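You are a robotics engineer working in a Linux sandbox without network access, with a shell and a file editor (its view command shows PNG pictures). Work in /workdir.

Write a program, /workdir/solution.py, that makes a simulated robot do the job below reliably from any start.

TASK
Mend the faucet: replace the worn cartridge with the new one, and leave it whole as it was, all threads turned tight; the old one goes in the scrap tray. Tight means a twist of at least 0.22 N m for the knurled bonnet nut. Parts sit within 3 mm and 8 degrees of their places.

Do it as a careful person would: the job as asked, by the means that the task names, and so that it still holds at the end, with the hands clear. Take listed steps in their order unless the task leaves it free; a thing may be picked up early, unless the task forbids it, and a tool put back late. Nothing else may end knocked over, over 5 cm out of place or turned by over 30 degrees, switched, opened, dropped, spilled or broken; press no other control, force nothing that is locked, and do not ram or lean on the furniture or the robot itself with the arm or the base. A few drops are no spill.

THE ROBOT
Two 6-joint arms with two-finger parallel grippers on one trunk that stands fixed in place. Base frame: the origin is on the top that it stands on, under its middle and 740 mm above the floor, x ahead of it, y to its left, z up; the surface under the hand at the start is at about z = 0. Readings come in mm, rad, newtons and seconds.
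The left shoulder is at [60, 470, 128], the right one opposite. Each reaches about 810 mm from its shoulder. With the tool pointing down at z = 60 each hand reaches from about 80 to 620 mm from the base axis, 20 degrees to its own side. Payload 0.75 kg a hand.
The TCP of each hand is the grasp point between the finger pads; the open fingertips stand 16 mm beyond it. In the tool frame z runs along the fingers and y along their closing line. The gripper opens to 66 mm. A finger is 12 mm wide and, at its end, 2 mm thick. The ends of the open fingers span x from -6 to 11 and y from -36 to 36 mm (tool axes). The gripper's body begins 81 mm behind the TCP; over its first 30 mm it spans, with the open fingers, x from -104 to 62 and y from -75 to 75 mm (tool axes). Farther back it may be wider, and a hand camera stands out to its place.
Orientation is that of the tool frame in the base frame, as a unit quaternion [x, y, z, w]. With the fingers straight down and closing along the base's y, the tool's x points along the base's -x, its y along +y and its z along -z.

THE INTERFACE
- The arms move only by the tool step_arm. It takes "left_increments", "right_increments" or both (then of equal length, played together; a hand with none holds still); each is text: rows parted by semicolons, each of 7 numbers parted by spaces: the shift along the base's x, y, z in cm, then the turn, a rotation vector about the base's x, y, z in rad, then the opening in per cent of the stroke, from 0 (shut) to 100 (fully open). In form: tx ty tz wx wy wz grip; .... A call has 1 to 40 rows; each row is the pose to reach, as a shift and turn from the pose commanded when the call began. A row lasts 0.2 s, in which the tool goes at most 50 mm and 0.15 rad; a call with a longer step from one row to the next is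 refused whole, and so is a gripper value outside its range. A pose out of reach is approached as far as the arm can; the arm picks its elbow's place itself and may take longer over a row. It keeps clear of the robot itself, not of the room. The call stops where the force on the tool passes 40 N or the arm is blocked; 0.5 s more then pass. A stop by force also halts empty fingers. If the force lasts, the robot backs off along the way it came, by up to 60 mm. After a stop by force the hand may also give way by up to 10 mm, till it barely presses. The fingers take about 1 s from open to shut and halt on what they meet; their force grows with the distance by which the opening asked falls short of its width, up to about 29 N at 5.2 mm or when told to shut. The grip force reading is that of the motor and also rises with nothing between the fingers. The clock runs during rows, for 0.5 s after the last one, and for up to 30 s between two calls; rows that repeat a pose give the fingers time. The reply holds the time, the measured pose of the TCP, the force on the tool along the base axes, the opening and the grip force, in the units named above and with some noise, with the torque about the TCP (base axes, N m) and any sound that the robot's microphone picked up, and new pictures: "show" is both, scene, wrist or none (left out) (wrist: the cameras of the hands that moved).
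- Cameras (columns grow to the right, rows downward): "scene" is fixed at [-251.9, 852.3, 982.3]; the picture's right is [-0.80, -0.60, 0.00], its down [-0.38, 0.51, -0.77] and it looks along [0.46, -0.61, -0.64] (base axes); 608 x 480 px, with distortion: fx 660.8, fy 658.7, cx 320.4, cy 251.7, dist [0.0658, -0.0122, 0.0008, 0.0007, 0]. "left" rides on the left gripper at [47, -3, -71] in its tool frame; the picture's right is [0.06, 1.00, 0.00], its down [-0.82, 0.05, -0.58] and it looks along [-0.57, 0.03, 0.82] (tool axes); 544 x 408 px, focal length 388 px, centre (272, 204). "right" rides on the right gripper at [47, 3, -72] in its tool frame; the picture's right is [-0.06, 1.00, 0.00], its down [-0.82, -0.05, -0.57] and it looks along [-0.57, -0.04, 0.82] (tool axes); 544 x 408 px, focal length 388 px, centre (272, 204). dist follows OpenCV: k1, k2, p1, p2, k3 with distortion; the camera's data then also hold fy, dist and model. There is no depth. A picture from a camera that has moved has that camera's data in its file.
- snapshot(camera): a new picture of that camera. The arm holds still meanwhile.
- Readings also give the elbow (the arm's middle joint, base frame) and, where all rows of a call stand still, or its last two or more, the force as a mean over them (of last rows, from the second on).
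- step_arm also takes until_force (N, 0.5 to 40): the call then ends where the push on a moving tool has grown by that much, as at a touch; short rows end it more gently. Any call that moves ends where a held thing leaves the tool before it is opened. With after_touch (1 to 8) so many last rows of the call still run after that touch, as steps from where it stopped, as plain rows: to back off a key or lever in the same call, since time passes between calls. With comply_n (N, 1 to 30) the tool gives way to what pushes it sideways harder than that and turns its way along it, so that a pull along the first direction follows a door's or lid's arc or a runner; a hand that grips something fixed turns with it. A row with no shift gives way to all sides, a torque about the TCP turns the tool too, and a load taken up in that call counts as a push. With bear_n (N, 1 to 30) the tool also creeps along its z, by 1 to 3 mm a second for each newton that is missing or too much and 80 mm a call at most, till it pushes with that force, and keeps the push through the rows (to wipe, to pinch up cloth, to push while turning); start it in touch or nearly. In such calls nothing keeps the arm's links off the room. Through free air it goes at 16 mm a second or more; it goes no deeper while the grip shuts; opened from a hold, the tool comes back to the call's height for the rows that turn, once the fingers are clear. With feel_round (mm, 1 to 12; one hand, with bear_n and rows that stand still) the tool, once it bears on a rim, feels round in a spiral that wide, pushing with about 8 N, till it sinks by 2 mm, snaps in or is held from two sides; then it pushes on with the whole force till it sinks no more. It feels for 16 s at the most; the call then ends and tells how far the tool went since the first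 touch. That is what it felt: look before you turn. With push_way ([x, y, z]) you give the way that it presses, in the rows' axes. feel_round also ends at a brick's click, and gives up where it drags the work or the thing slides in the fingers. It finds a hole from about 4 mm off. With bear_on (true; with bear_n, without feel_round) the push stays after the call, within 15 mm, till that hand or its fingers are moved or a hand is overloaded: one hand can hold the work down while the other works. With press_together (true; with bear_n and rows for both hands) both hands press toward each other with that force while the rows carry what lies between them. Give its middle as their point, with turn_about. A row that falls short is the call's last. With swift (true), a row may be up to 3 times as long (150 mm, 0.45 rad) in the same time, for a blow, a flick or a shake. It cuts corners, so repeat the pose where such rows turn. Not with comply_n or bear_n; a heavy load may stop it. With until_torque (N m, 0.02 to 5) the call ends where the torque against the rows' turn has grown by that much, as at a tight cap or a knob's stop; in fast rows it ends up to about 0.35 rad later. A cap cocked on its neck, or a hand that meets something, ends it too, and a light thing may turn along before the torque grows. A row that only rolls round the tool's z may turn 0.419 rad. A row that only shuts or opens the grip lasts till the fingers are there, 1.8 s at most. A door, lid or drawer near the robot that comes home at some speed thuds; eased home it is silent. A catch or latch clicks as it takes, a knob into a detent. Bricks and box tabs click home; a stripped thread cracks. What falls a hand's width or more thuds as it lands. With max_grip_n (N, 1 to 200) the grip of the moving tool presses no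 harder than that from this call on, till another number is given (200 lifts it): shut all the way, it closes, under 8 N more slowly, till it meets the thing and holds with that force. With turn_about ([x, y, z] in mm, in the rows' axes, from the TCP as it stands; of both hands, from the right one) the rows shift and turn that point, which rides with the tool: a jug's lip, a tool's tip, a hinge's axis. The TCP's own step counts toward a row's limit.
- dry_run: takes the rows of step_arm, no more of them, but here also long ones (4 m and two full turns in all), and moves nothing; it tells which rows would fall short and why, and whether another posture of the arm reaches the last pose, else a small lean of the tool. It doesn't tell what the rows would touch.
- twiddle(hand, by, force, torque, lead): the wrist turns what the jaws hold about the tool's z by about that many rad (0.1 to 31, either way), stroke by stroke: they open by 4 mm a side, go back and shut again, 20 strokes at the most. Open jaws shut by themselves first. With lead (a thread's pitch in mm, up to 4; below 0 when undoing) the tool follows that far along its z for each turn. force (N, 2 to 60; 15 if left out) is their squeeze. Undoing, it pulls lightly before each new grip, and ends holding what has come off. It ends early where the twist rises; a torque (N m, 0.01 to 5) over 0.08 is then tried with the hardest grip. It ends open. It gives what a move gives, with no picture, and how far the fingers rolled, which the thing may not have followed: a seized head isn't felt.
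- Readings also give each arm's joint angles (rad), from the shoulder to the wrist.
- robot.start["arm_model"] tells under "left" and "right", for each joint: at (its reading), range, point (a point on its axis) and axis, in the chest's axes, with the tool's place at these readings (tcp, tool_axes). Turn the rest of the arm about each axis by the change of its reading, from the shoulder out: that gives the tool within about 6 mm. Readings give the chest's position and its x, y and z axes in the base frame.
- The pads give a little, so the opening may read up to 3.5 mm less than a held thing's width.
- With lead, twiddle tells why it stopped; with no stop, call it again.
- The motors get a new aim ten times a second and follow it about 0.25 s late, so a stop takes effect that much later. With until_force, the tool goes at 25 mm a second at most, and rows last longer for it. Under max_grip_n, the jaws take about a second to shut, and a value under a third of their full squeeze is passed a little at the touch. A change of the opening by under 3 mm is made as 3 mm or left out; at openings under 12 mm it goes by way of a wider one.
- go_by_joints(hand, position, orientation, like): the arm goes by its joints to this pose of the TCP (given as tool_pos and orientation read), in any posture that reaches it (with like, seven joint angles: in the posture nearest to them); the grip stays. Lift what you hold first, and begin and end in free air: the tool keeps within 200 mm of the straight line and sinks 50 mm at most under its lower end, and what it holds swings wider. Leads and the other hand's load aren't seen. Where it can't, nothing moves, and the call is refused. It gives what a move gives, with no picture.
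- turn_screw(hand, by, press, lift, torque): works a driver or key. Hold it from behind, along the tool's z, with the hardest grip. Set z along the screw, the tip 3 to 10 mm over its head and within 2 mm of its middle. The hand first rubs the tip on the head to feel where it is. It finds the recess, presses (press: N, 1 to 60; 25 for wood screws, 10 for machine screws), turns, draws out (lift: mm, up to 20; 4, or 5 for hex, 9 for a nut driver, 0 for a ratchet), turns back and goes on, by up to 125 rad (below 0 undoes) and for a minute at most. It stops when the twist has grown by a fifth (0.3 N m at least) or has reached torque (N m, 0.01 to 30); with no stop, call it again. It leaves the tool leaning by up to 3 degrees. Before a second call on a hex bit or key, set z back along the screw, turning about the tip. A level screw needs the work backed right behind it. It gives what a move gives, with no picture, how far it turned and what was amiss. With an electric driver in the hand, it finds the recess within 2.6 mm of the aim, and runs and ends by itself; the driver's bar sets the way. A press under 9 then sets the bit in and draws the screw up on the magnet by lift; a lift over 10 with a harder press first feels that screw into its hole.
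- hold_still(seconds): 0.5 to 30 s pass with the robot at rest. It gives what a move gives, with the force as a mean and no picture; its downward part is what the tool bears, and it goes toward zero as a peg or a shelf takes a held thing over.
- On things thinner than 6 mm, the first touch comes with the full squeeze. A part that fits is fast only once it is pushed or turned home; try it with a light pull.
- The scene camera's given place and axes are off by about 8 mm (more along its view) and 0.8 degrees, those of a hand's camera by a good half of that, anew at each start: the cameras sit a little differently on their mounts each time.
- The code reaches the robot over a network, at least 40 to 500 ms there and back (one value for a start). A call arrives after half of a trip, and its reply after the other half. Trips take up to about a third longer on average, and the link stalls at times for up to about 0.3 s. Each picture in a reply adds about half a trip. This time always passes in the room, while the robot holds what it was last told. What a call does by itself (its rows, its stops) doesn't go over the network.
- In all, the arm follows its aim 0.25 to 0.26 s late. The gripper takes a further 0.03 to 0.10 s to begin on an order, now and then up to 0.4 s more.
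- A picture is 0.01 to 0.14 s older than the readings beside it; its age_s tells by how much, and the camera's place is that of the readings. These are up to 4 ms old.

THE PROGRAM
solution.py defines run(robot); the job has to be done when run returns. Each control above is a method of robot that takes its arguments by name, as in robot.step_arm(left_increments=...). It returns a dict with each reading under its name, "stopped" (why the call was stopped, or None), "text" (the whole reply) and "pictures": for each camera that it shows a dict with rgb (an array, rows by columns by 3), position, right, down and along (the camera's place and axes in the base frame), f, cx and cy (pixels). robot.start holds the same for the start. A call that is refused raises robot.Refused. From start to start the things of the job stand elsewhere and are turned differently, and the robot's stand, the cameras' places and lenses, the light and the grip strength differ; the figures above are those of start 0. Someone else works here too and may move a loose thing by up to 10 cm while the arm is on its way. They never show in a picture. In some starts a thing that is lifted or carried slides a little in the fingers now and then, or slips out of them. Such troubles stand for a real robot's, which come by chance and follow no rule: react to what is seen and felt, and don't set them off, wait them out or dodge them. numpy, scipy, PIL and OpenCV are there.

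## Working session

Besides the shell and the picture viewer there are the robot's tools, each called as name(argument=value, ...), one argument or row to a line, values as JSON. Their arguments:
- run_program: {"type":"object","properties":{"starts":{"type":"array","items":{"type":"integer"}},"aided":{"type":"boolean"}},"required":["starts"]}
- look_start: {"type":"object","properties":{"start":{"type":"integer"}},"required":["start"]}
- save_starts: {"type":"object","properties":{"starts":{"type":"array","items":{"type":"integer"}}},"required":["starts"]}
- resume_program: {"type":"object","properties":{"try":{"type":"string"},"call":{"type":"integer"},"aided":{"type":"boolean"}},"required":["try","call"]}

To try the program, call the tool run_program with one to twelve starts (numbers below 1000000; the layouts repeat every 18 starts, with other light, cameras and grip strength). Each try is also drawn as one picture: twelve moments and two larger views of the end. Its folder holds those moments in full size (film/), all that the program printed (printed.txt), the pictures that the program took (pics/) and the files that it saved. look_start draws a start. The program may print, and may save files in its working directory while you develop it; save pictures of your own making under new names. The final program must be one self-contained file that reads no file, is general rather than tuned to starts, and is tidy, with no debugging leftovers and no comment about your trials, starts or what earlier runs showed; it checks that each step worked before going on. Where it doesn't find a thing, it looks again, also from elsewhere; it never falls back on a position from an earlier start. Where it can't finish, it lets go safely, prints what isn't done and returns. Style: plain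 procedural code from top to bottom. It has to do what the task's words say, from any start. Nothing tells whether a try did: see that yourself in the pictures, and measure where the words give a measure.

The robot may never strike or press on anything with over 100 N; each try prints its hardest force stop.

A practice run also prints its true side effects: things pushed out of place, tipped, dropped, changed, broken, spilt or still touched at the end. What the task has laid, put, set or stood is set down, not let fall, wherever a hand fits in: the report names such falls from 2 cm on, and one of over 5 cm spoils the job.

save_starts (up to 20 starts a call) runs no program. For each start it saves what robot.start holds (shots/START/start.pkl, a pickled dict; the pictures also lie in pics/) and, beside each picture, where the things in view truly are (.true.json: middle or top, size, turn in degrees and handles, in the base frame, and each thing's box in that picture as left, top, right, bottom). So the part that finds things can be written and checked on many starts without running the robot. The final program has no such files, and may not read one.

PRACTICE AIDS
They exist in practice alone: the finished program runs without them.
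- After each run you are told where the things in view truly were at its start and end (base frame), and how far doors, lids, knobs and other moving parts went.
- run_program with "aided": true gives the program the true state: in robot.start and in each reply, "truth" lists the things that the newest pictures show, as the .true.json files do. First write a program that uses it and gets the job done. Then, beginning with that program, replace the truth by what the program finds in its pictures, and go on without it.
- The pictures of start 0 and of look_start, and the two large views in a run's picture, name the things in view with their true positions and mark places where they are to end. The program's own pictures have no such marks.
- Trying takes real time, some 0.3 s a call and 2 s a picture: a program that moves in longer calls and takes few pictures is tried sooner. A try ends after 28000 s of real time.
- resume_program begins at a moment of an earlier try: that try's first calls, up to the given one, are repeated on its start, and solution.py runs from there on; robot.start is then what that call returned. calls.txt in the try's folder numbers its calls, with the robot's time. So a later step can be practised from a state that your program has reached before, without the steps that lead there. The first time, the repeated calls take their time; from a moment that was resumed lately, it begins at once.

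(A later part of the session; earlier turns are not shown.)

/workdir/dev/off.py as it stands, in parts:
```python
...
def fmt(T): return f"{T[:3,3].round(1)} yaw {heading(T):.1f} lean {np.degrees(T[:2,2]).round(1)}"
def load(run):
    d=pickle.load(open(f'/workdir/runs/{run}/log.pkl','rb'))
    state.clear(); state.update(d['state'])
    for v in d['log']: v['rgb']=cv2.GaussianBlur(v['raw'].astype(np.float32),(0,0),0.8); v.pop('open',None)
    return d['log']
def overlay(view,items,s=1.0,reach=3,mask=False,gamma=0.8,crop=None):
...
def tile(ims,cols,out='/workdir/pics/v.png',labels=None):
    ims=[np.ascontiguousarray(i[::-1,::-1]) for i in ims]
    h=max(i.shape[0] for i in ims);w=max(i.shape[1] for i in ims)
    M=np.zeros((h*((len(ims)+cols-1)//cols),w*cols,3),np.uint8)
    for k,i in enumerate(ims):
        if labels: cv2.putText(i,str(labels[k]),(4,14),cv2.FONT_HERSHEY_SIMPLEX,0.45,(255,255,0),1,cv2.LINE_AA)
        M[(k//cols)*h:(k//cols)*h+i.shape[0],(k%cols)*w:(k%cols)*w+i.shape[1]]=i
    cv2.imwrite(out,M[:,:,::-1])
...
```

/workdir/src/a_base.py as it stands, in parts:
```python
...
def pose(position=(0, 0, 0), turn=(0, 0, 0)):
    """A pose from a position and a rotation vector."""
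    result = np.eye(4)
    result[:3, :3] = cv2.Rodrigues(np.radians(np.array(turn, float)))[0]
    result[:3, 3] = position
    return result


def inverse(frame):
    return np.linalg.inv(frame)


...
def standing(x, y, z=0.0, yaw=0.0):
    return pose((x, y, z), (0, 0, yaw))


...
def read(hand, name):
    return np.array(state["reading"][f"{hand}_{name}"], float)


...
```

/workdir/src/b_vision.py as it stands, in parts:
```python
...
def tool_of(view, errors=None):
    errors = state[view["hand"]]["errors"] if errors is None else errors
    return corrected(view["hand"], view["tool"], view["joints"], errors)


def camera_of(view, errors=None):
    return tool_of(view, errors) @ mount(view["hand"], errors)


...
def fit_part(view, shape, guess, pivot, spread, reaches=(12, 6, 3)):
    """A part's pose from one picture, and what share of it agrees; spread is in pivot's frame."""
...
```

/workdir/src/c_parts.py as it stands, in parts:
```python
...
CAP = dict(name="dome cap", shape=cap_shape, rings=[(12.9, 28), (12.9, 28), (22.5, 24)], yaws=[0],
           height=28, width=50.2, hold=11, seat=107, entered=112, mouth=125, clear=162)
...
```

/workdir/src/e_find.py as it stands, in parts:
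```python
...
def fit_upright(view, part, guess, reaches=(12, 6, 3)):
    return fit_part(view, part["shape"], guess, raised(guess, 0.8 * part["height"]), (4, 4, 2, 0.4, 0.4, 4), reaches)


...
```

```bash
cd /workdir; head -24 runs/028_start4/printed.txt | cut -c1-240; grep "^#2[2-9][0-9] " runs/028_start4/trace.txt | sed -n 8,66p | cut -c1-200; grep "^#59[0-9] \|^#60" runs/028_start4/trace.txt | cut -c1-220; tail -2 runs/028_start4/trace.txt | cut -c1-500
```

```text
== call 211 scrap worn cartridge
  find_scrap_tray #215 [ 336. -319.] looks 1
  locate #218 OPENED [308.   87.8  -0.9] yaw -55.0 moved [ 0.5  1.6 -1.5] tilt 22 looks 1
  fit_upright #226 OPENED 0.74 moved [ 0.2  0.8 -1. ]
  pull #237 False 5 steps Fz -16..-8 side 11
  hold_down #249  l t=471.7 p=[291.9 149.7  54.3] yaw=67.4 z=[ 10.  -29.5] F=[-4.4, 9.3, 24.4] T=[0.08, 0.18, -0.08] w=0.0 7 steps Fz 2..24 side 10
  pull #261 True 12 steps Fz -24..-3 side 10
  check_grip #270 0.85 [  3.   -0.7 -57.6] yaw -120.7 lean [-5.2  0.4]
  set_down #282 [ 336.5 -318.7    4. ] yaw -92.5 l 3 steps Fz 2..7 side 2
  find_scrap_tray #285 [ 337. -319.] looks 1
== call 285 fit_cartridge new cartridge
  locate #291 EMPTY [305.7  81.    0.5] yaw -57.2 moved [-0.9 -8.6  1.4] tilt 0 looks 1
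  locate #295 new cartridge [328.2 360.8   3.8] yaw 135.8 moved [1.2 0.6 1.2] tilt 0 looks 1
  locate #299 new cartridge [326.6 361.7   3.7] yaw 132.3 moved [-1.6  0.9 -0.2] tilt 0 looks 1
  locate #304 new cartridge [326.3 359.9   4.1] yaw -138.9 l moved [-0.3 -1.7  0.4] tilt 0 looks 1
  locate #306 new cartridge [326.3 359.9   4.3] yaw -138.6 l moved [ 0.1 -0.1  0.2] tilt 0 looks 1
  fit_upright #310 new cartridge 0.83 moved [-0.5  0.4 -0. ]
  check_grip #321 0.80 [ -1.6   0.5 -50.8] yaw -1.2 lean [-0.4 -0.4]
  feel_in #343 True 6 steps Fz 1..2 side 4 u=[305.8  80.4 109.4]
  feel_in #365 False 22 steps Fz 1..32 side 6 u=[307.7  79.   86.3]
== call 368 screw_on bonnet nut
  locate #370 OPENED [305.5  80.5   0.6] yaw -57.2 moved [-0.2 -0.5  0.1] tilt 0 looks 1
  locate #374 bonnet nut [102.5 274.1   1.9] yaw -73.8 moved [-0.3 -0.1  1.9] tilt 0 looks 1
  fit_upright #378 bonnet nut 0.97 moved [-0.  -0.2 -0.2]
#227 move<come_down<reach_rou r t=435.0 p=[307.3  86.8 133.4] yaw=66.2 z=[ 8.5 19.6] F=[6.1, 11.8, 1.4] T=[-0.04, 0.11, 0.04] w=66.1 
#228 settle<come_down<reach_r r t=436.1 p=[306.4  85.  132.1] yaw=66.2 z=[ 8.2 19. ] F=[0.6, 0.0, -3.0] T=[0.07, -0.01, 0.03] w=66.1 
#229 settle<come_down<reach_r r t=437.3 p=[307.5  86.9 141.2] yaw=66.4 z=[ 8.7 19.5] F=[-0.7, -2.4, -2.7] T=[0.05, 0.03, 0.01] w=66.1 
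#230 set_grip<shut_on<grasp<t r t=439.5 p=[307.8  88.3 142.2] yaw=66.1 z=[ 9.1 19.9] F=[3.5, 6.9, 0.0] T=[-0.03, -0.04, -0.04] w=21.6 
#231 set_grip<shut_on<grasp<t r t=440.8 p=[307.8  88.3 142.2] yaw=66.1 z=[ 9.1 19.9] F=[3.5, 6.6, -0.5] T=[-0.01, -0.03, -0.06] w=21.6 
#232 creep<pull<draw_out<take r t=442.4 p=[307.3  87.8 142.5] yaw=66.1 z=[ 9.  19.7] u=[307.4  87.1  84.4] F=[-1.6, -4.5, -7.7] T=[0.26, -0.14, -0.09] w=21.4 
#233 creep<pull<draw_out<take r t=443.9 p=[306.4  87.3 143.5] yaw=66.2 z=[ 8.6 19.2] u=[306.1  86.   85.4] F=[-1.9, -6.0, -8.9] T=[0.22, -0.05, -0.04] w=21.4 
#234 creep<pull<draw_out<take r t=445.5 p=[305.7  86.6 144.2] yaw=66.3 z=[ 8.5 18.8] u=[305.2  85.   86.1] F=[-4.2, -10.3, -11.4] T=[0.26, -0.16, -0.01] w=21.4 
#235 creep<pull<draw_out<take r t=447.1 p=[305.7  86.5 144.1] yaw=66.3 z=[ 8.5 18.8] u=[305.2  84.9  86. ] F=[0.9, 2.3, -8.4] T=[0.18, -0.06, 0.0] w=21.4 
#236 creep<pull<draw_out<take r t=448.6 p=[304.9  85.6 145. ] yaw=66.4 z=[ 8.3 18.5] u=[304.3  83.6  86.9] F=[-2.4, -6.4, -15.7] T=[0.26, -0.21, -0.02] w=21.4 
#237 ease<pull<draw_out<take_ r t=449.8 p=[305.1  85.6 145. ] yaw=66.4 z=[ 8.4 18.5] u=[304.6  83.6  86.9] F=[0.0, -0.8, -9.0] T=[0.04, -0.02, -0.02] w=21.4 
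#238 set_grip<hold_down<draw_ l t=452.8 p=[270.7 470.5 286.2] yaw=-0.1 z=[ 0.9 -0.3] F=[-0.7, -0.2, -1.6] T=[0.02, -0.11, -0.04] w=0.0 
#239 move<hold_down<draw_out< l t=455.9 p=[272.8 208.7 132.2] yaw=66.9 z=[  8.9 -26.2] F=[1.3, 1.0, 2.8] T=[0.1, -0.02, -0.09] w=0.0 
#240 move<come_down<hold_down l t=458.5 p=[283.  163.8  56.5] yaw=68.1 z=[  8.6 -26.9] F=[-2.0, 4.7, 2.9] T=[0.05, 0.11, -0.02] w=0.0 
#241 settle<come_down<hold_do l t=459.7 p=[285.  160.1  56.2] yaw=67.2 z=[  8.5 -27.1] F=[-3.1, 4.7, 2.4] T=[0.05, 0.1, -0.02] w=0.0 
#242 settle<come_down<hold_do l t=460.8 p=[286.5 158.5  57.5] yaw=66.9 z=[  8.8 -27.2] F=[-2.8, 4.2, 1.0] T=[-0.03, 0.05, 0.08] w=0.0 
#243 creep<hold_down<draw_out l t=462.4 p=[287.1 157.3  56.4] yaw=66.9 z=[  8.7 -27.4] F=[-1.2, 1.4, 2.4] T=[0.06, 0.13, -0.01] w=0.0 
#244 creep<hold_down<draw_out l t=463.9 p=[288.  155.9  55.2] yaw=66.8 z=[  8.9 -27.7] F=[-1.6, 2.2, 3.7] T=[0.07, 0.08, -0.02] w=0.0 
#245 creep<hold_down<draw_out l t=465.5 p=[289.1 154.2  54.9] yaw=67.0 z=[  9.1 -28.1] F=[-3.3, 5.8, 9.5] T=[0.09, 0.15, -0.04] w=0.0 
#246 creep<hold_down<draw_out l t=467.0 p=[290.5 152.2  54.7] yaw=67.2 z=[  9.3 -28.6] F=[-3.9, 6.0, 15.1] T=[0.07, 0.14, -0.04] w=0.0 
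#247 creep<hold_down<draw_out l t=468.6 p=[291.6 150.7  54.6] yaw=67.3 z=[  9.7 -29. ] F=[-4.1, 7.4, 18.4] T=[0.06, 0.17, -0.04] w=0.0 
#248 creep<hold_down<draw_out l t=470.1 p=[291.9 149.8  54.4] yaw=67.2 z=[  9.7 -29.3] F=[-4.7, 8.2, 21.3] T=[0.07, 0.18, -0.05] w=0.0 
#249 creep<hold_down<draw_out l t=471.7 p=[291.9 149.7  54.3] yaw=67.4 z=[ 10.  -29.5] F=[-4.4, 9.3, 24.4] T=[0.08, 0.18, -0.08] w=0.0 
#250 creep<pull<draw_out<take r t=473.2 p=[307.6  84.5 143.1] yaw=66.2 z=[ 8.3 18.1] u=[306.8  82.   85. ] F=[-1.8, -7.0, -14.1] T=[0.22, -0.21, -0.02] w=21.4 
#251 creep<pull<draw_out<take r t=474.8 p=[307.6  84.3 143.2] yaw=66.2 z=[ 8.2 17.9] u=[306.7  81.6  85.1] F=[1.5, -1.3, -15.6] T=[0.32, -0.18, 0.06] w=21.4 
#252 creep<pull<draw_out<take r t=476.3 p=[307.6  83.8 143.7] yaw=66.1 z=[ 8.1 17.4] u=[306.7  80.7  85.7] F=[-1.7, -7.0, -20.3] T=[0.33, -0.23, -0.04] w=21.4 
#253 creep<pull<draw_out<take r t=477.9 p=[307.7  83.4 143.8] yaw=66.1 z=[ 8.1 17.2] u=[306.6  80.1  85.8] F=[-1.5, -4.4, -19.9] T=[0.32, -0.19, -0.01] w=21.4 
#254 creep<pull<draw_out<take r t=479.4 p=[307.3  82.6 144.2] yaw=66.1 z=[ 7.8 16.8] u=[306.1  78.9  86.2] F=[-2.5, -8.0, -22.1] T=[0.33, -0.24, -0.02] w=21.4 
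#255 creep<pull<draw_out<take r t=481.0 p=[307.2  81.6 144.5] yaw=66.2 z=[ 7.7 16.5] u=[305.8  77.5  86.6] F=[-1.7, -7.1, -23.7] T=[0.32, -0.16, -0.04] w=21.4 
#256 creep<pull<draw_out<take r t=482.5 p=[307.1  81.  146.1] yaw=66.0 z=[ 7.6 16.2] u=[305.5  76.5  88.2] F=[-2.9, -9.1, -24.5] T=[0.33, -0.18, -0.05] w=21.4 
#257 creep<pull<draw_out<take r t=484.1 p=[307.   80.8 146.5] yaw=66.1 z=[ 7.5 16.1] u=[305.3  76.2  88.6] F=[-0.3, -5.0, -24.2] T=[0.26, -0.17, -0.03] w=21.4 
#258 creep<pull<draw_out<take r t=485.6 p=[306.9  80.4 155.7] yaw=66.1 z=[ 7.5 16.1] u=[305.3  75.9  97.8] F=[-2.6, -8.9, -19.1] T=[0.27, -0.18, -0.03] w=21.4 
#259 creep<pull<draw_out<take r t=487.2 p=[306.5  79.9 162.5] yaw=66.1 z=[ 7.4 16.2] u=[304.8  75.4 104.6] F=[-1.7, -7.8, -13.2] T=[0.0, -0.08, -0.07] w=21.4 
#260 creep<pull<draw_out<take r t=488.7 p=[304.2  82.  175.3] yaw=66.4 z=[ 7.7 17.4] u=[302.9  78.8 117.2] F=[0.0, 0.7, -3.4] T=[-0.11, 0.03, -0.08] w=21.4 
#261 creep<pull<draw_out<take r t=490.3 p=[304.8  83.8 188. ] yaw=66.4 z=[ 8.1 18.4] u=[303.9  81.6 129.9] F=[-3.5, -6.3, -4.4] T=[0.07, -0.05, -0.1] w=21.4 
#262 move<lift<carry_clear<dr r t=491.6 p=[305.3  85.5 190.6] yaw=66.5 z=[ 8.9 20.2] u=[305.3  85.3 132.5] F=[5.7, 10.3, 2.2] T=[0.03, 0.06, -0.05] w=21.4 
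#263 ease<stand_back<draw_out l t=493.0 p=[291.6 146.5  54.7] yaw=67.0 z=[  9.9 -29.7] F=[-0.8, 1.5, 0.3] T=[0.05, 0.07, -0.03] w=0.0 
#264 move<stand_back<draw_out l t=495.4 p=[271.8 203.5 132.4] yaw=66.6 z=[  8.5 -27.4] F=[2.8, -2.2, -1.3] T=[-0.07, -0.1, -0.03] w=0.0 
#265 move<stand_back<draw_out l t=498.6 p=[269.2 467.7 281.9] yaw=0.3 z=[-1.3 -1.2] F=[-2.6, -1.8, -3.6] T=[-0.04, -0.08, 0.09] w=0.0 
#266 set_grip<open_hand<stand l t=500.9 p=[269.1 468.4 282.1] yaw=-0.2 z=[-1.6 -1.3] F=[-1.5, -1.0, -1.3] T=[-0.08, 0.04, 0.07] w=66.1 
#267 move<travel<set_down<scr r t=502.1 p=[305.   87.6 204.5] yaw=66.6 z=[ 9.7 22. ] u=[305.9  89.4 146.4] F=[6.0, 13.3, 3.2] T=[-0.07, 0.08, -0.04] w=21.4 
#268 move<travel<set_down<scr r t=505.6 p=[ 333.8 -317.6  225.3] yaw=29.4 z=[20.6 11.1] u=[ 335.2 -317.4  167.2] F=[4.0, 3.4, 1.6] T=[-0.01, -0.08, -0.04] w=21.4 
#269 move<travel<set_down<scr r t=507.4 p=[ 337.9 -320.8  124.9] yaw=28.7 z=[19.6 10.7] u=[ 338.  -320.8   66.8] F=[1.5, 1.3, 3.0] T=[0.01, 0.07, 0.01] w=21.4 
#270 look<look<check_grip<set r t=508.7 p=[ 337.8 -320.9  124.6] yaw=28.7 z=[19.6 10.7] u=[ 337.9 -320.9   66.5] F=[0.3, 1.0, 2.5] T=[-0.05, 0.09, 0.02] w=21.4 
#271 move<travel<hang_over<ho r t=510.4 p=[ 334.  -322.6   97.5] yaw=27.5 z=[14.1  7.2] u=[ 331.7 -324.6   39.9] F=[-3.2, -3.0, -1.5] T=[0.06, -0.05, 0.05] w=21.4 
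#272 move<hang_over<hover<set r t=511.5 p=[ 341.7 -315.7   87.1] yaw=28.0 z=[14.6  8.3] u=[ 340.  -316.8   29.5] F=[-0.6, -1.5, 0.1] T=[-0.07, 0.1, -0.05] w=21.4 
#273 settle<hang_over<hover<s r t=512.7 p=[ 340.7 -316.    84.7] yaw=28.0 z=[14.5  8.5] u=[ 338.9 -317.    27. ] F=[1.2, 1.0, 0.0] T=[0.0, 0.01, -0.03] w=21.4 
#274 settle<hang_over<hover<s r t=513.9 p=[ 338.2 -317.1   82.3] yaw=27.8 z=[14.2  8.3] u=[ 336.  -318.2   24.6] F=[3.1, 1.8, 0.8] T=[-0.07, 0.07, -0.02] w=21.4 
#275 move<come_down<hover<set r t=515.0 p=[ 337.7 -318.3   73.7] yaw=28.2 z=[14.9  8.3] u=[ 336.3 -319.4   16. ] F=[1.5, -0.3, 1.4] T=[0.01, 0.13, -0.06] w=21.4 
#276 settle<come_down<hover<s r t=516.2 p=[ 337.1 -318.6   69.6] yaw=28.2 z=[14.3  8.1] u=[ 335.1 -320.    12. ] F=[-0.1, -0.5, 0.9] T=[-0.06, 0.08, 0.02] w=21.4 
#277 creep<set_down<scrap<per r t=517.8 p=[ 337.5 -316.8   66.9] yaw=28.4 z=[14.3  8.1] u=[ 335.5 -318.3    9.3] F=[0.5, -0.5, 2.1] T=[-0.04, 0.06, -0.01] w=21.4 
#278 creep<set_down<scrap<per r t=519.3 p=[ 338.4 -316.2   65.2] yaw=28.4 z=[14.4  8.1] u=[ 336.5 -317.6    7.5] F=[0.7, -1.4, 2.2] T=[-0.03, 0.06, 0.02] w=21.4 
#279 creep<set_down<scrap<per r t=520.9 p=[ 338.6 -316.    64.3] yaw=28.4 z=[14.6  8.3] u=[ 336.9 -317.2    6.6] F=[0.6, -0.9, 7.4] T=[-0.09, 0.3, 0.0] w=21.4 
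#280 ease<open_hand<set_down< r t=522.0 p=[ 338.6 -315.9   64.3] yaw=28.5 z=[14.6  8.2] u=[ 336.9 -317.3    6.6] F=[-1.1, -3.6, 4.1] T=[0.02, -0.03, 0.07] w=21.4 
#281 set_grip<open_hand<set_d r t=524.6 p=[ 338.6 -315.7   64.3] yaw=28.5 z=[14.6  8.2] F=[-0.6, -0.6, 0.0] T=[-0.01, 0.0, 0.01] w=66.1 
#282 move<lift<set_down<scrap r t=526.8 p=[ 336.3 -316.4  113.6] yaw=28.6 z=[13.2  7.5] F=[-0.1, -0.4, -3.1] T=[-0.03, -0.09, 0.0] w=66.1 
#283 move<travel<look_at<surv r t=528.3 p=[ 337.7 -314.4  203. ] yaw=28.8 z=[13.2  7.8] F=[-0.6, 0.9, -3.4] T=[-0.02, -0.02, -0.04] w=66.1 
#284 move<travel<look_at<surv r t=530.4 p=[ 286.5 -338.   249. ] yaw=28.7 z=[-12.1  -6.9] F=[-3.1, -3.0, -4.2] T=[0.06, -0.07, 0.06] w=66.1 
#285 look<look<look_at<survey r t=531.8 p=[ 286.6 -337.9  249.1] yaw=28.7 z=[-12.   -6.8] F=[-2.5, -2.1, -1.6] T=[0.05, -0.02, 0.09] w=66.1 
#590 creep<feel_in<press_on<p l t=1056.8 p=[307.2  84.1 157.8] yaw=33.2 z=[ 1.3 -0.8] u=[305.6  83.1 139.3] F=[2.0, -1.6, -0.1] T=[0.12, -0.04, -0.07] w=41.2 
#591 creep<feel_in<press_on<p l t=1058.3 p=[307.4  84.1 156.6] yaw=33.2 z=[ 1.4 -0.9] u=[305.8  83.1 138.1] F=[4.7, -2.8, 6.1] T=[0.16, 0.15, -0.05] w=41.2 
#592 creep<feel_in<press_on<p l t=1059.9 p=[307.3  84.3 156.5] yaw=33.3 z=[ 1.5 -1.1] u=[305.8  83.1 138.1] F=[3.3, -3.6, 6.6] T=[0.18, 0.11, -0.07] w=41.2 
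#593 creep<feel_in<press_on<p l t=1061.5 p=[307.4  84.1 156.4] yaw=33.3 z=[ 1.7 -1.3] u=[305.9  82.9 138. ] F=[2.7, -1.4, 9.8] T=[0.16, 0.2, -0.03] w=41.2 
#594 creep<feel_in<press_on<p l t=1063.0 p=[307.5  84.2 156.3] yaw=33.3 z=[ 1.7 -1.5] u=[306.   83.  137.9] F=[2.6, 0.3, 11.0] T=[0.2, 0.24, -0.06] w=41.2 
#595 creep<feel_in<press_on<p l t=1064.5 p=[307.6  84.2 156.1] yaw=33.3 z=[ 1.9 -1.7] u=[306.2  82.9 137.6] F=[1.1, 0.1, 12.6] T=[0.26, 0.2, -0.04] w=41.2 
#596 creep<feel_in<press_on<p l t=1066.1 p=[307.4  84.4 156.1] yaw=33.2 z=[ 2.1 -2. ] u=[306.1  83.  137.6] F=[2.3, -0.6, 12.4] T=[0.27, 0.18, -0.05] w=41.2 
#597 creep<feel_in<press_on<p l t=1067.6 p=[307.4  84.4 155.9] yaw=33.2 z=[ 2.2 -2.2] u=[306.1  82.9 137.5] F=[1.1, 0.9, 14.8] T=[0.32, 0.17, -0.03] w=41.2 
#598 creep<feel_in<press_on<p l t=1069.2 p=[307.3  84.5 155.9] yaw=33.3 z=[ 2.4 -2.6] u=[306.1  82.9 137.5] F=[0.3, 0.8, 16.4] T=[0.25, 0.14, -0.02] w=41.2 
#599 creep<feel_in<press_on<p l t=1070.7 p=[307.3  84.5 155.6] yaw=33.2 z=[ 2.4 -2.6] u=[306.1  82.8 137.2] F=[-1.3, 2.5, 15.7] T=[0.29, 0.17, 0.0] w=41.2 
#600 creep<feel_in<press_on<p l t=1072.3 p=[307.3  84.6 155.2] yaw=33.2 z=[ 2.4 -2.6] u=[306.1  83.  136.8] F=[-0.3, 3.3, 21.3] T=[0.66, 0.35, 0.01] w=41.0 heard: snap
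#601 ease<open_hand<seated<pr l t=1073.7 p=[307.2  84.7 155.5] yaw=33.2 z=[ 2.4 -2.6] u=[306.   83.  137.1] F=[3.0, -2.2, -8.1] T=[0.12, 0.13, 0.18] w=41.0 heard: pop
#602 set_grip<open_hand<seate l t=1075.6 p=[306.7  85.1 157.4] yaw=33.3 z=[ 2.4 -2.6] F=[2.0, -2.9, 0.6] T=[0.09, 0.04, -0.04] w=66.1 
#603 move<lift<press_on<persi l t=1077.6 p=[306.3  85.1 197.6] yaw=33.4 z=[ 2. -2.] F=[0.3, 0.7, -2.5] T=[-0.08, -0.08, -0.03] w=66.1 
#604 move<travel<park<go_on<r l t=1081.2 p=[267.  467.2 288.4] yaw=-0.4 z=[-1.4 -2.7] F=[1.1, -0.8, -0.9] T=[0.02, -0.11, 0.09] w=66.1 
#603 move<lift<press_on<persi l t=1077.6 p=[306.3  85.1 197.6] yaw=33.4 z=[ 2. -2.] F=[0.3, 0.7, -2.5] T=[-0.08, -0.08, -0.03] w=66.1 
#604 move<travel<park<go_on<r l t=1081.2 p=[267.  467.2 288.4] yaw=-0.4 z=[-1.4 -2.7] F=[1.1, -0.8, -0.9] T=[0.02, -0.11, 0.09] w=66.1 
```

View /workdir/runs/028_start4/film.png

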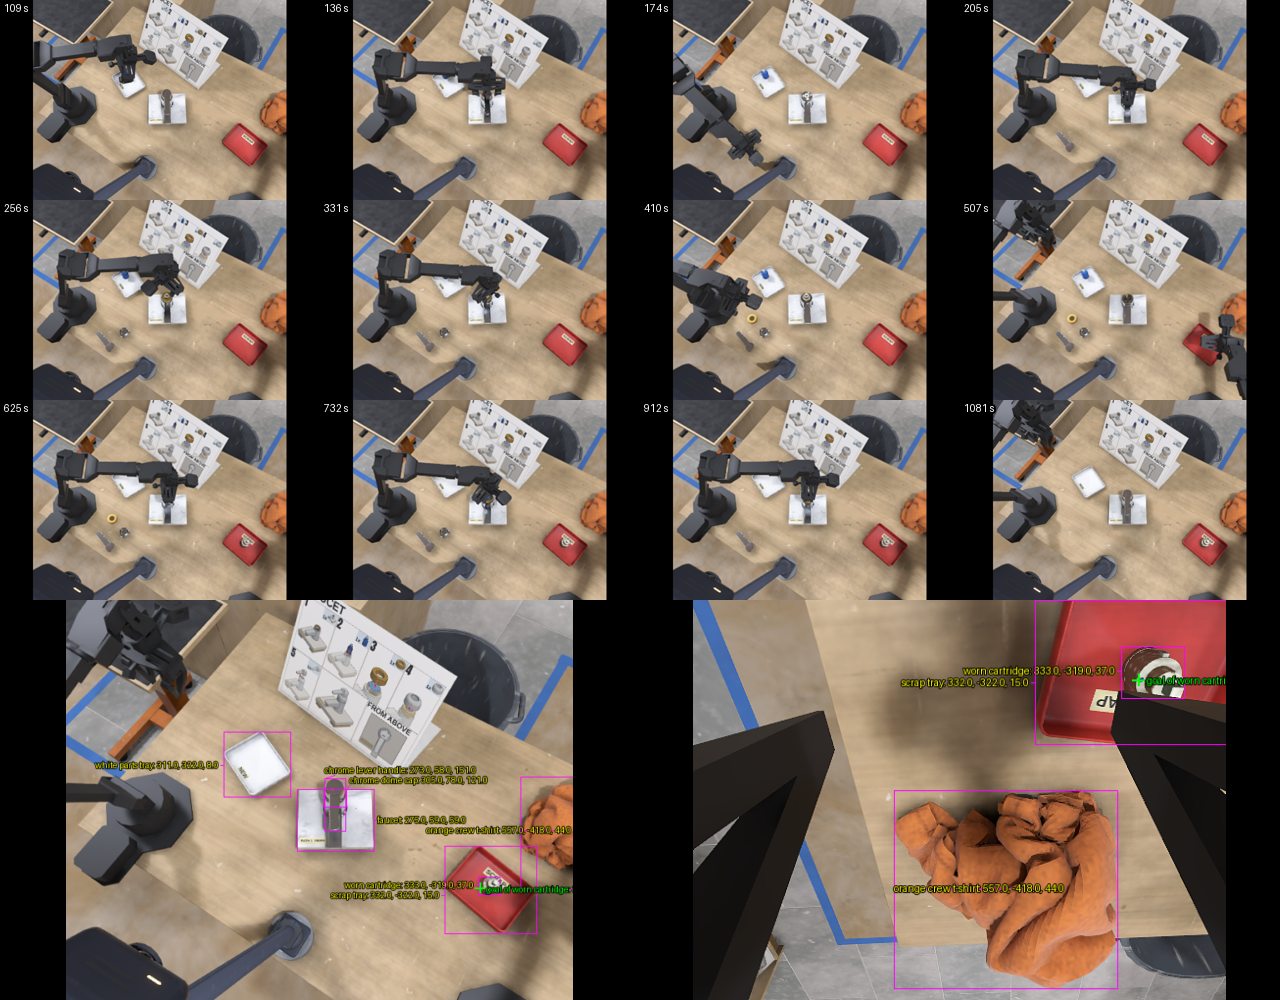

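```bash
cd /workdir; awk '/^#49[4-9] /||/^#5[0-3][0-9] /||/^#54[01] /' runs/028_start4/trace.txt | cut -c1-190 | sed 's/<[a-z_<]*//'; grep -n "look" runs/028_start4/trace.txt | tail -8 | cut -c1-420
```

```text
#494 move l t=908.6 p=[306.5  77.4 195.4] yaw=-58.2 z=[ 0.2 -0.6] u=[305.5  78.  175.5] F=[0.2, -0.4, 2.2] T=[0.04, 0.05, -0.03] w=50.8 
#495 look l t=910.0 p=[306.5  77.5 195.1] yaw=-58.2 z=[ 0.2 -0.6] u=[305.5  78.1 175.1] F=[-1.1, -1.0, 1.8] T=[0.03, 0.1, -0.11] w=50.8 
#496 move l t=911.5 p=[307.8  81.3 183.7] yaw=-58.2 z=[-0.9  2.8] u=[306.5  83.7 165.4] F=[-4.3, 5.7, -1.8] T=[-0.11, 0.0, -0.05] w=50.8 
#497 move l t=912.7 p=[309.6  78.2 171. ] yaw=-58.0 z=[-0.3  1.8] u=[308.5  80.3 152.6] F=[0.8, -0.7, 1.2] T=[0.06, 0.06, 0.05] w=50.8 
#498 settle l t=913.9 p=[307.9  78.7 166.3] yaw=-58.4 z=[-0.3  2.1] u=[306.8  80.9 147.9] F=[1.7, 0.0, 2.1] T=[0.04, 0.05, 0.09] w=50.8 
#499 move l t=915.3 p=[306.4  79.3 148.9] yaw=-58.9 z=[-0.4  2. ] u=[305.3  81.6 130.5] F=[0.9, 0.1, 1.7] T=[0.07, 0.03, 0.08] w=50.8 
#500 nudge l t=916.4 p=[306.3  78.9 145.5] yaw=-58.9 z=[-0.6  2.4] u=[305.1  81.3 127.1] F=[-2.7, 4.5, -0.7] T=[0.0, 0.01, 0.07] w=50.8 
#501 settle l t=917.6 p=[305.3  78.1 145.6] yaw=-59.0 z=[-0.9  2.2] u=[304.   80.4 127.3] F=[-3.8, 5.3, -2.1] T=[0.01, -0.09, 0.08] w=50.8 
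#502 settle l t=918.7 p=[306.1  76.7 148.6] yaw=-59.1 z=[-0.8  2. ] u=[304.8  79.  130.2] F=[-3.5, 6.1, -2.3] T=[-0.05, -0.1, 0.07] w=50.8 
#503 nudge l t=919.9 p=[307.   77.8 149.5] yaw=-59.2 z=[-0.6  2.6] u=[305.8  80.2 131.1] F=[-3.3, 6.0, -2.0] T=[-0.07, -0.02, 0.0] w=50.8 
#504 creep l t=921.5 p=[308.   76.4 149.3] yaw=-59.1 z=[-0.3  2.1] u=[306.9  78.7 131. ] F=[-1.2, 2.0, 0.3] T=[0.07, 0.05, -0.02] w=50.8 
#505 creep l t=923.0 p=[307.7  76.8 145.4] yaw=-59.2 z=[-0.3  2.1] u=[306.6  79.1 127.1] F=[1.9, -2.7, 1.5] T=[0.03, 0.07, 0.01] w=50.8 
#506 creep l t=924.6 p=[307.1  77.7 142.1] yaw=-59.2 z=[-0.5  2.3] u=[306.   80.  123.7] F=[2.2, -3.1, 2.7] T=[0.0, 0.02, 0.03] w=50.8 
#507 creep l t=926.1 p=[307.   77.9 140.9] yaw=-59.2 z=[-0.5  2.3] u=[305.8  80.2 122.5] F=[1.7, -3.3, 5.7] T=[0.07, 0.08, 0.01] w=50.8 
#508 creep l t=927.7 p=[307.5  77.  137.8] yaw=-59.2 z=[-0.3  1.8] u=[306.5  79.1 119.4] F=[2.0, -3.8, 2.5] T=[0.03, 0.0, 0.02] w=50.8 
#509 creep l t=929.2 p=[307.4  77.  135.7] yaw=-59.1 z=[-0.2  1.8] u=[306.4  79.1 117.3] F=[4.1, -6.3, 3.4] T=[0.01, -0.04, 0.02] w=50.8 
#510 creep l t=930.8 p=[307.8  77.1 134.3] yaw=-59.2 z=[-0.2  1.7] u=[306.8  79.2 115.9] F=[2.9, -4.8, 3.4] T=[0.03, 0.01, 0.03] w=50.8 
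#511 creep l t=932.3 p=[307.6  76.9 132.3] yaw=-59.3 z=[-0.1  1.6] u=[306.6  79.  113.9] F=[3.8, -4.6, 3.9] T=[0.08, 0.02, 0.06] w=50.8 
#512 creep l t=933.9 p=[308.   76.6 131.9] yaw=-59.3 z=[0.1 1.3] u=[307.   78.7 113.5] F=[5.0, -6.5, 7.6] T=[0.07, -0.04, 0.01] w=50.8 
#513 creep l t=935.4 p=[308.   76.5 131.7] yaw=-59.2 z=[0.1 1.2] u=[307.1  78.5 113.3] F=[4.8, -7.9, 8.1] T=[0.12, 0.0, 0.06] w=50.8 
#514 creep l t=937.0 p=[308.1  76.5 131.7] yaw=-59.3 z=[0.3 1. ] u=[307.2  78.5 113.3] F=[5.2, -9.2, 7.7] T=[0.12, 0.06, 0.04] w=50.8 
#515 creep l t=938.6 p=[308.1  76.5 131.7] yaw=-59.3 z=[0.5 0.8] u=[307.3  78.4 113.3] F=[6.4, -10.7, 7.5] T=[0.15, 0.03, -0.03] w=50.8 
#516 creep l t=940.1 p=[307.9  76.7 131.8] yaw=-59.3 z=[0.4 0.9] u=[307.   78.6 113.4] F=[5.8, -10.4, 5.0] T=[-0.11, -0.14, 0.02] w=50.8 
#517 creep l t=941.6 p=[307.6  77.1 132.1] yaw=-59.4 z=[0.7 1. ] u=[306.9  79.  113.7] F=[5.4, -10.5, 5.8] T=[-0.12, -0.23, 0.01] w=50.8 
#518 creep l t=943.2 p=[307.5  77.2 132.1] yaw=-59.3 z=[0.7 0.8] u=[306.8  79.  113.7] F=[7.8, -15.0, 8.9] T=[0.17, 0.01, 0.01] w=50.8 
#519 creep l t=944.8 p=[307.5  77.3 132.1] yaw=-59.4 z=[0.7 0.8] u=[306.8  79.2 113.7] F=[8.3, -14.3, 7.7] T=[0.13, -0.03, 0.07] w=50.8 
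#520 creep l t=946.3 p=[307.5  77.3 132.1] yaw=-59.4 z=[0.7 0.7] u=[306.7  79.1 113.7] F=[7.0, -12.8, 4.8] T=[-0.22, -0.22, 0.1] w=50.8 
#521 creep l t=947.9 p=[307.4  77.6 132.2] yaw=-59.6 z=[0.7 0.7] u=[306.6  79.4 113.8] F=[7.1, -12.0, 6.4] T=[-0.22, -0.23, 0.09] w=50.8 
#522 creep l t=949.5 p=[307.4  77.6 132.1] yaw=-59.6 z=[0.7 0.7] u=[306.6  79.4 113.7] F=[6.4, -13.8, 11.1] T=[0.02, -0.13, 0.08] w=50.8 
#523 creep l t=951.1 p=[307.3  77.7 132.2] yaw=-59.7 z=[0.6 0.8] u=[306.5  79.6 113.7] F=[7.7, -14.6, 9.4] T=[-0.2, -0.24, -0.06] w=50.6 
#524 creep l t=952.6 p=[306.8  79.  131.8] yaw=-59.7 z=[0.4 1.1] u=[306.   81.  113.4] F=[7.9, -13.9, 6.5] T=[-0.33, -0.3, -0.03] w=50.6 
#525 creep l t=954.1 p=[306.6  79.5 131.7] yaw=-59.7 z=[0.2 1.4] u=[305.7  81.6 113.3] F=[7.4, -14.6, 12.0] T=[-0.16, -0.3, -0.06] w=50.6 
#526 creep l t=955.7 p=[306.5  79.7 131.5] yaw=-59.7 z=[0.2 1.4] u=[305.6  81.8 113.1] F=[9.7, -17.2, 11.6] T=[0.07, -0.07, -0.02] w=50.4 
#527 creep l t=957.2 p=[306.5  79.8 131.5] yaw=-59.7 z=[0.2 1.4] u=[305.6  81.9 113.1] F=[7.8, -15.0, 11.4] T=[0.01, -0.11, -0.02] w=50.4 
#528 creep l t=958.8 p=[306.5  79.8 131.5] yaw=-59.6 z=[0.2 1.3] u=[305.6  81.8 113.1] F=[7.8, -15.2, 11.9] T=[0.0, -0.15, -0.02] w=50.4 
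#529 creep l t=960.4 p=[306.5  79.8 131.5] yaw=-59.6 z=[0.2 1.3] u=[305.6  81.8 113.1] F=[10.4, -18.8, 13.2] T=[0.19, -0.01, -0.09] w=50.4 
#530 creep l t=962.0 p=[306.4  80.  131.4] yaw=-59.7 z=[-0.1  1.5] u=[305.4  82.1 113. ] F=[5.7, -10.2, 9.4] T=[-0.25, -0.28, -0.09] w=50.4 
#531 creep l t=963.5 p=[306.4  80.  131.3] yaw=-59.7 z=[-0.1  1.7] u=[305.4  82.1 113. ] F=[5.0, -8.9, 9.9] T=[-0.23, -0.29, -0.1] w=50.4 
#532 creep l t=965.0 p=[306.4  80.  131.4] yaw=-59.4 z=[-0.2  1.9] u=[305.4  82.2 113. ] F=[4.8, -7.7, 11.3] T=[-0.23, -0.22, -0.13] w=50.4 
#533 creep l t=966.6 p=[306.4  79.9 131.3] yaw=-59.1 z=[-0.3  2.1] u=[305.4  82.1 112.9] F=[3.1, -5.0, 11.8] T=[-0.17, -0.16, -0.07] w=50.4 
#534 creep l t=968.2 p=[306.4  79.9 131.1] yaw=-59.1 z=[-0.4  2.3] u=[305.3  82.2 112.7] F=[3.5, -4.0, 10.6] T=[-0.16, -0.15, -0.06] w=50.4 
#535 creep l t=969.7 p=[306.7  79.9 125.9] yaw=-59.1 z=[-0.7  2.9] u=[305.5  82.4 107.5] F=[6.6, -9.2, 7.9] T=[0.06, 0.03, -0.12] w=50.4 
#536 creep l t=971.2 p=[306.7  79.9 123.2] yaw=-59.2 z=[-0.9  3.2] u=[305.4  82.6 104.9] F=[2.2, -2.2, 8.2] T=[-0.07, -0.03, -0.12] w=50.4 
#537 creep l t=972.8 p=[306.8  79.9 123.1] yaw=-59.2 z=[-0.9  3.2] u=[305.5  82.5 104.8] F=[3.9, -3.9, 12.9] T=[0.18, 0.08, -0.08] w=50.4 
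#538 creep l t=974.4 p=[306.9  80.  123. ] yaw=-59.1 z=[-0.9  3.1] u=[305.6  82.5 104.7] F=[4.3, -5.4, 16.8] T=[0.16, 0.07, -0.04] w=50.4 
#539 creep l t=975.9 p=[306.7  80.2 122.6] yaw=-59.1 z=[-0.8  2.9] u=[305.5  82.7 104.3] F=[4.2, -4.9, 19.0] T=[0.16, 0.54, -0.15] w=50.6 heard: snap
#540 ease l t=977.2 p=[306.7  80.2 122.7] yaw=-59.1 z=[-0.8  2.9] u=[305.5  82.7 104.4] F=[1.0, -1.4, 6.4] T=[0.26, 0.26, -0.1] w=50.6 
#541 set_grip l t=979.0 p=[307.9  79.  122.4] yaw=-59.1 z=[-0.6  2.5] F=[1.2, -1.8, 1.9] T=[0.08, 0.01, -0.01] w=66.1 
411:#549 move<travel<look_at<loca l t=997.3 p=[ -5.9 221.   85.9] yaw=-106.2 z=[-0.1 -0.6] F=[1.4, -0.8, 1.8] T=[0.08, 0.03, -0.05] w=66.1 
412:#550 look<look<look_at<locate l t=998.7 p=[ -5.9 221.   85.7] yaw=-106.2 z=[-0.1 -0.6] F=[1.0, -0.3, 3.2] T=[0.09, 0.01, -0.05] w=66.1 
413:   look 27 faucet [275.0, 59.0, 59.0] yaw -58.0 tilt 0 z [0.0, 117.0]; new cartridge [304.0, 77.0, 118.0] yaw -59.0 tilt 0 z [85.0, 151.0]; chrome dome cap [305.0, 78.0, 121.0] yaw -63.0 tilt 0 z [107.0, 135.0]; chrome lever handle [0.0, 228.0, 13.0] yaw 165.0 tilt 0 z [0.0, 26.0]; worn cartridge [333.0, -319.0, 37.0] yaw -96.0 tilt 0 z [4.0, 70.0]; scrap tray [332.0, -322.0, 15.0] yaw -101.0 tilt 0 z [0.0, 30.0]
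414:**   locate #550 lever [-10.6 193.5  -0.2] yaw 166.3 moved [-0.3  0.1 -0.2] tilt 0 looks 1
419:#555 look<look<reach_round<gr l t=1005.1 p=[-10.7 193.2  48.4] yaw=-104.3 z=[0.1 0.6] F=[-0.8, -0.1, 0.3] T=[-0.07, 0.04, -0.02] w=66.1 
420:   look 28 faucet [275.0, 59.0, 59.0] yaw -58.0 tilt 0 z [0.0, 117.0]; new cartridge [304.0, 77.0, 118.0] yaw -59.0 tilt 0 z [85.0, 151.0]; chrome dome cap [305.0, 78.0, 121.0] yaw -63.0 tilt 0 z [107.0, 135.0]; chrome lever handle [0.0, 228.0, 13.0] yaw 165.0 tilt 0 z [0.0, 26.0]; worn cartridge [333.0, -319.0, 37.0] yaw -96.0 tilt 0 z [4.0, 70.0]; scrap tray [332.0, -322.0, 15.0] yaw -101.0 tilt 0 z [0.0, 30.0]
431:#565 look<look<check_grip<put l t=1024.2 p=[309.6  80.8 186.7] yaw=33.2 z=[0.5 0.2] u=[307.5  80.3 168.4] F=[2.8, -5.1, 0.7] T=[0.07, -0.03, 0.07] w=41.2 
432:   look 29 faucet [275.0, 59.0, 59.0] yaw -58.0 tilt 0 z [0.0, 117.0]; new cartridge [304.0, 77.0, 118.0] yaw -59.0 tilt 0 z [85.0, 151.0]; chrome dome cap [305.0, 78.0, 121.0] yaw -63.0 tilt 0 z [107.0, 135.0]; chrome lever handle [275.0, 54.0, 181.0] yaw -57.0 tilt 1 z [168.0, 194.0]; worn cartridge [333.0, -319.0, 37.0] yaw -96.0 tilt 0 z [4.0, 70.0]; scrap tray [332.0, -322.0, 15.0] yaw -101.0 tilt 0 z [0.0, 
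```

```bash
cd /workdir; cat > dev/t24.py <<'E'
exec(open('/workdir/dev/off.py').read())
L=load('028_start4')
ims=[];lab=[]
for i,v in enumerate(L):
    t=[x for x in v['truth'] if 'dome' in x['name']]
    print(i, v['call'], v['who'][:50], v['holding'], [(x['centre'],x['tilt']) for x in t])
for i in (23,24,25):
    v=L[i]; t=[x for x in v['truth'] if 'dome' in x['name']][0]
    if v['holding']:
        g=tool_of(v)@v['grip']; piv=tool_of(v)@pose((2,0,8))
        f,s=fit_part(v,cap_shape,g,piv,(3,.7,3,1.5,3,8),(14,8,4,3,3))
    else:
        g=standing(151,215,0); f,s=fit_upright(v,CAP,g)
    print(fmt(g),fmt(f),s)
    ims.append(overlay(v,[(cap_shape,inverse(camera_of(v))@f)],2.2,crop=(150,0,400,260))); lab.append(i)
    ims.append(overlay(v,[],2.2,crop=(150,0,400,260))); lab.append(i)
tile(ims[::2]+ims[1::2],3,labels=lab[::2]*2)
E
python3 dev/t24.py
```

```text
0 215 look_at<survey<find_scrap_tray<scrap<persist<do_st None [([81.0, 177.0, 14.0], 0)]
1 218 look_at<locate<locate_faucet<take_off<remove<scrap None [([81.0, 177.0, 14.0], 0)]
2 226 reach_round<grasp<take_off<remove<scrap<persist<do None [([81.0, 177.0, 14.0], 0)]
3 270 check_grip<set_down<scrap<persist<do_step<do_step< worn cartridge [([81.0, 177.0, 14.0], 0)]
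4 285 look_at<survey<find_scrap_tray<scrap<persist<do_st None [([81.0, 177.0, 14.0], 0)]
5 288 look_at<survey<spot_new_cartridge<fit_cartridge<pe None [([81.0, 177.0, 14.0], 0)]
6 291 look_at<locate<locate_faucet<put_on<fit_cartridge< None [([81.0, 177.0, 14.0], 0)]
7 295 look_at<locate<find_key<pick_up<put_on<fit_cartrid None [([81.0, 177.0, 14.0], 0)]
8 299 look_at<locate<find_key<pick_up<put_on<fit_cartrid None [([81.0, 177.0, 14.0], 0)]
9 304 look_at<locate<find_key<pick_up<put_on<fit_cartrid None [([81.0, 177.0, 14.0], 0)]
10 306 look_at<locate<pick_up<put_on<fit_cartridge<persis None [([81.0, 177.0, 14.0], 0)]
11 310 reach_round<grasp<pick_up<put_on<fit_cartridge<per None [([81.0, 177.0, 14.0], 0)]
12 321 check_grip<put_on<fit_cartridge<persist<do_step<do new cartridge [([81.0, 177.0, 14.0], 0)]
13 370 look_at<locate<locate_faucet<put_on<start_nut<scre None [([81.0, 177.0, 14.0], 0)]
14 374 look_at<locate<pick_up<put_on<start_nut<screw_on<p None [([81.0, 177.0, 14.0], 0)]
15 378 reach_round<grasp<pick_up<put_on<start_nut<screw_o None [([81.0, 177.0, 14.0], 0)]
16 386 check_grip<put_on<start_nut<screw_on<persist<do_st bonnet nut [([81.0, 177.0, 14.0], 0)]
17 453 look_at<locate<locate_faucet<put_on<press_on<persi None [([81.0, 177.0, 14.0], 0)]
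18 457 look_at<locate<pick_up<put_on<press_on<persist<do_ None [([81.0, 177.0, 14.0], 0)]
19 462 reach_round<grasp<pick_up<put_on<press_on<persist< None [([152.0, 213.0, 14.0], 0)]
20 467 look_at<locate<locate_faucet<put_on<press_on<persi None [([152.0, 213.0, 14.0], 0)]
21 471 look_at<locate<pick_up<put_on<press_on<persist<do_ None [([152.0, 213.0, 14.0], 0)]
22 475 look_at<locate<pick_up<put_on<press_on<persist<do_ None [([152.0, 213.0, 14.0], 0)]
23 477 look_at<locate<pick_up<put_on<press_on<persist<do_ None [([152.0, 213.0, 14.0], 0)]
24 485 reach_round<grasp<pick_up<put_on<press_on<persist< None [([152.0, 213.0, 14.0], 0)]
25 495 check_grip<put_on<press_on<persist<do_step<do_step dome cap [([303.0, 77.0, 192.0], 0)]
26 546 look_at<locate<locate_faucet<put_on<press_on<persi None [([305.0, 78.0, 121.0], 0)]
27 550 look_at<locate<pick_up<put_on<press_on<persist<do_ None [([305.0, 78.0, 121.0], 0)]
28 555 reach_round<grasp<pick_up<put_on<press_on<persist< None [([305.0, 78.0, 121.0], 0)]
29 565 check_grip<put_on<press_on<persist<do_step<do_step lever [([305.0, 78.0, 121.0], 0)]
[151. 215.   0.] yaw -0.0 lean [0. 0.] [151.1 215.5  -1. ] yaw -0.0 lean [-0.3  0. ] 0.5747126436781609
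[151. 215.   0.] yaw -0.0 lean [0. 0.] [151.3 216.2  -0.8] yaw -0.0 lean [-0.3  0. ] 0.6746987951807228
[305.5  78.1 175.1] yaw -57.5 lean [-0.3  0.5] [305.6  78.8 176.6] yaw -56.7 lean [-0.8  2.8] 0.7466666666666667
```

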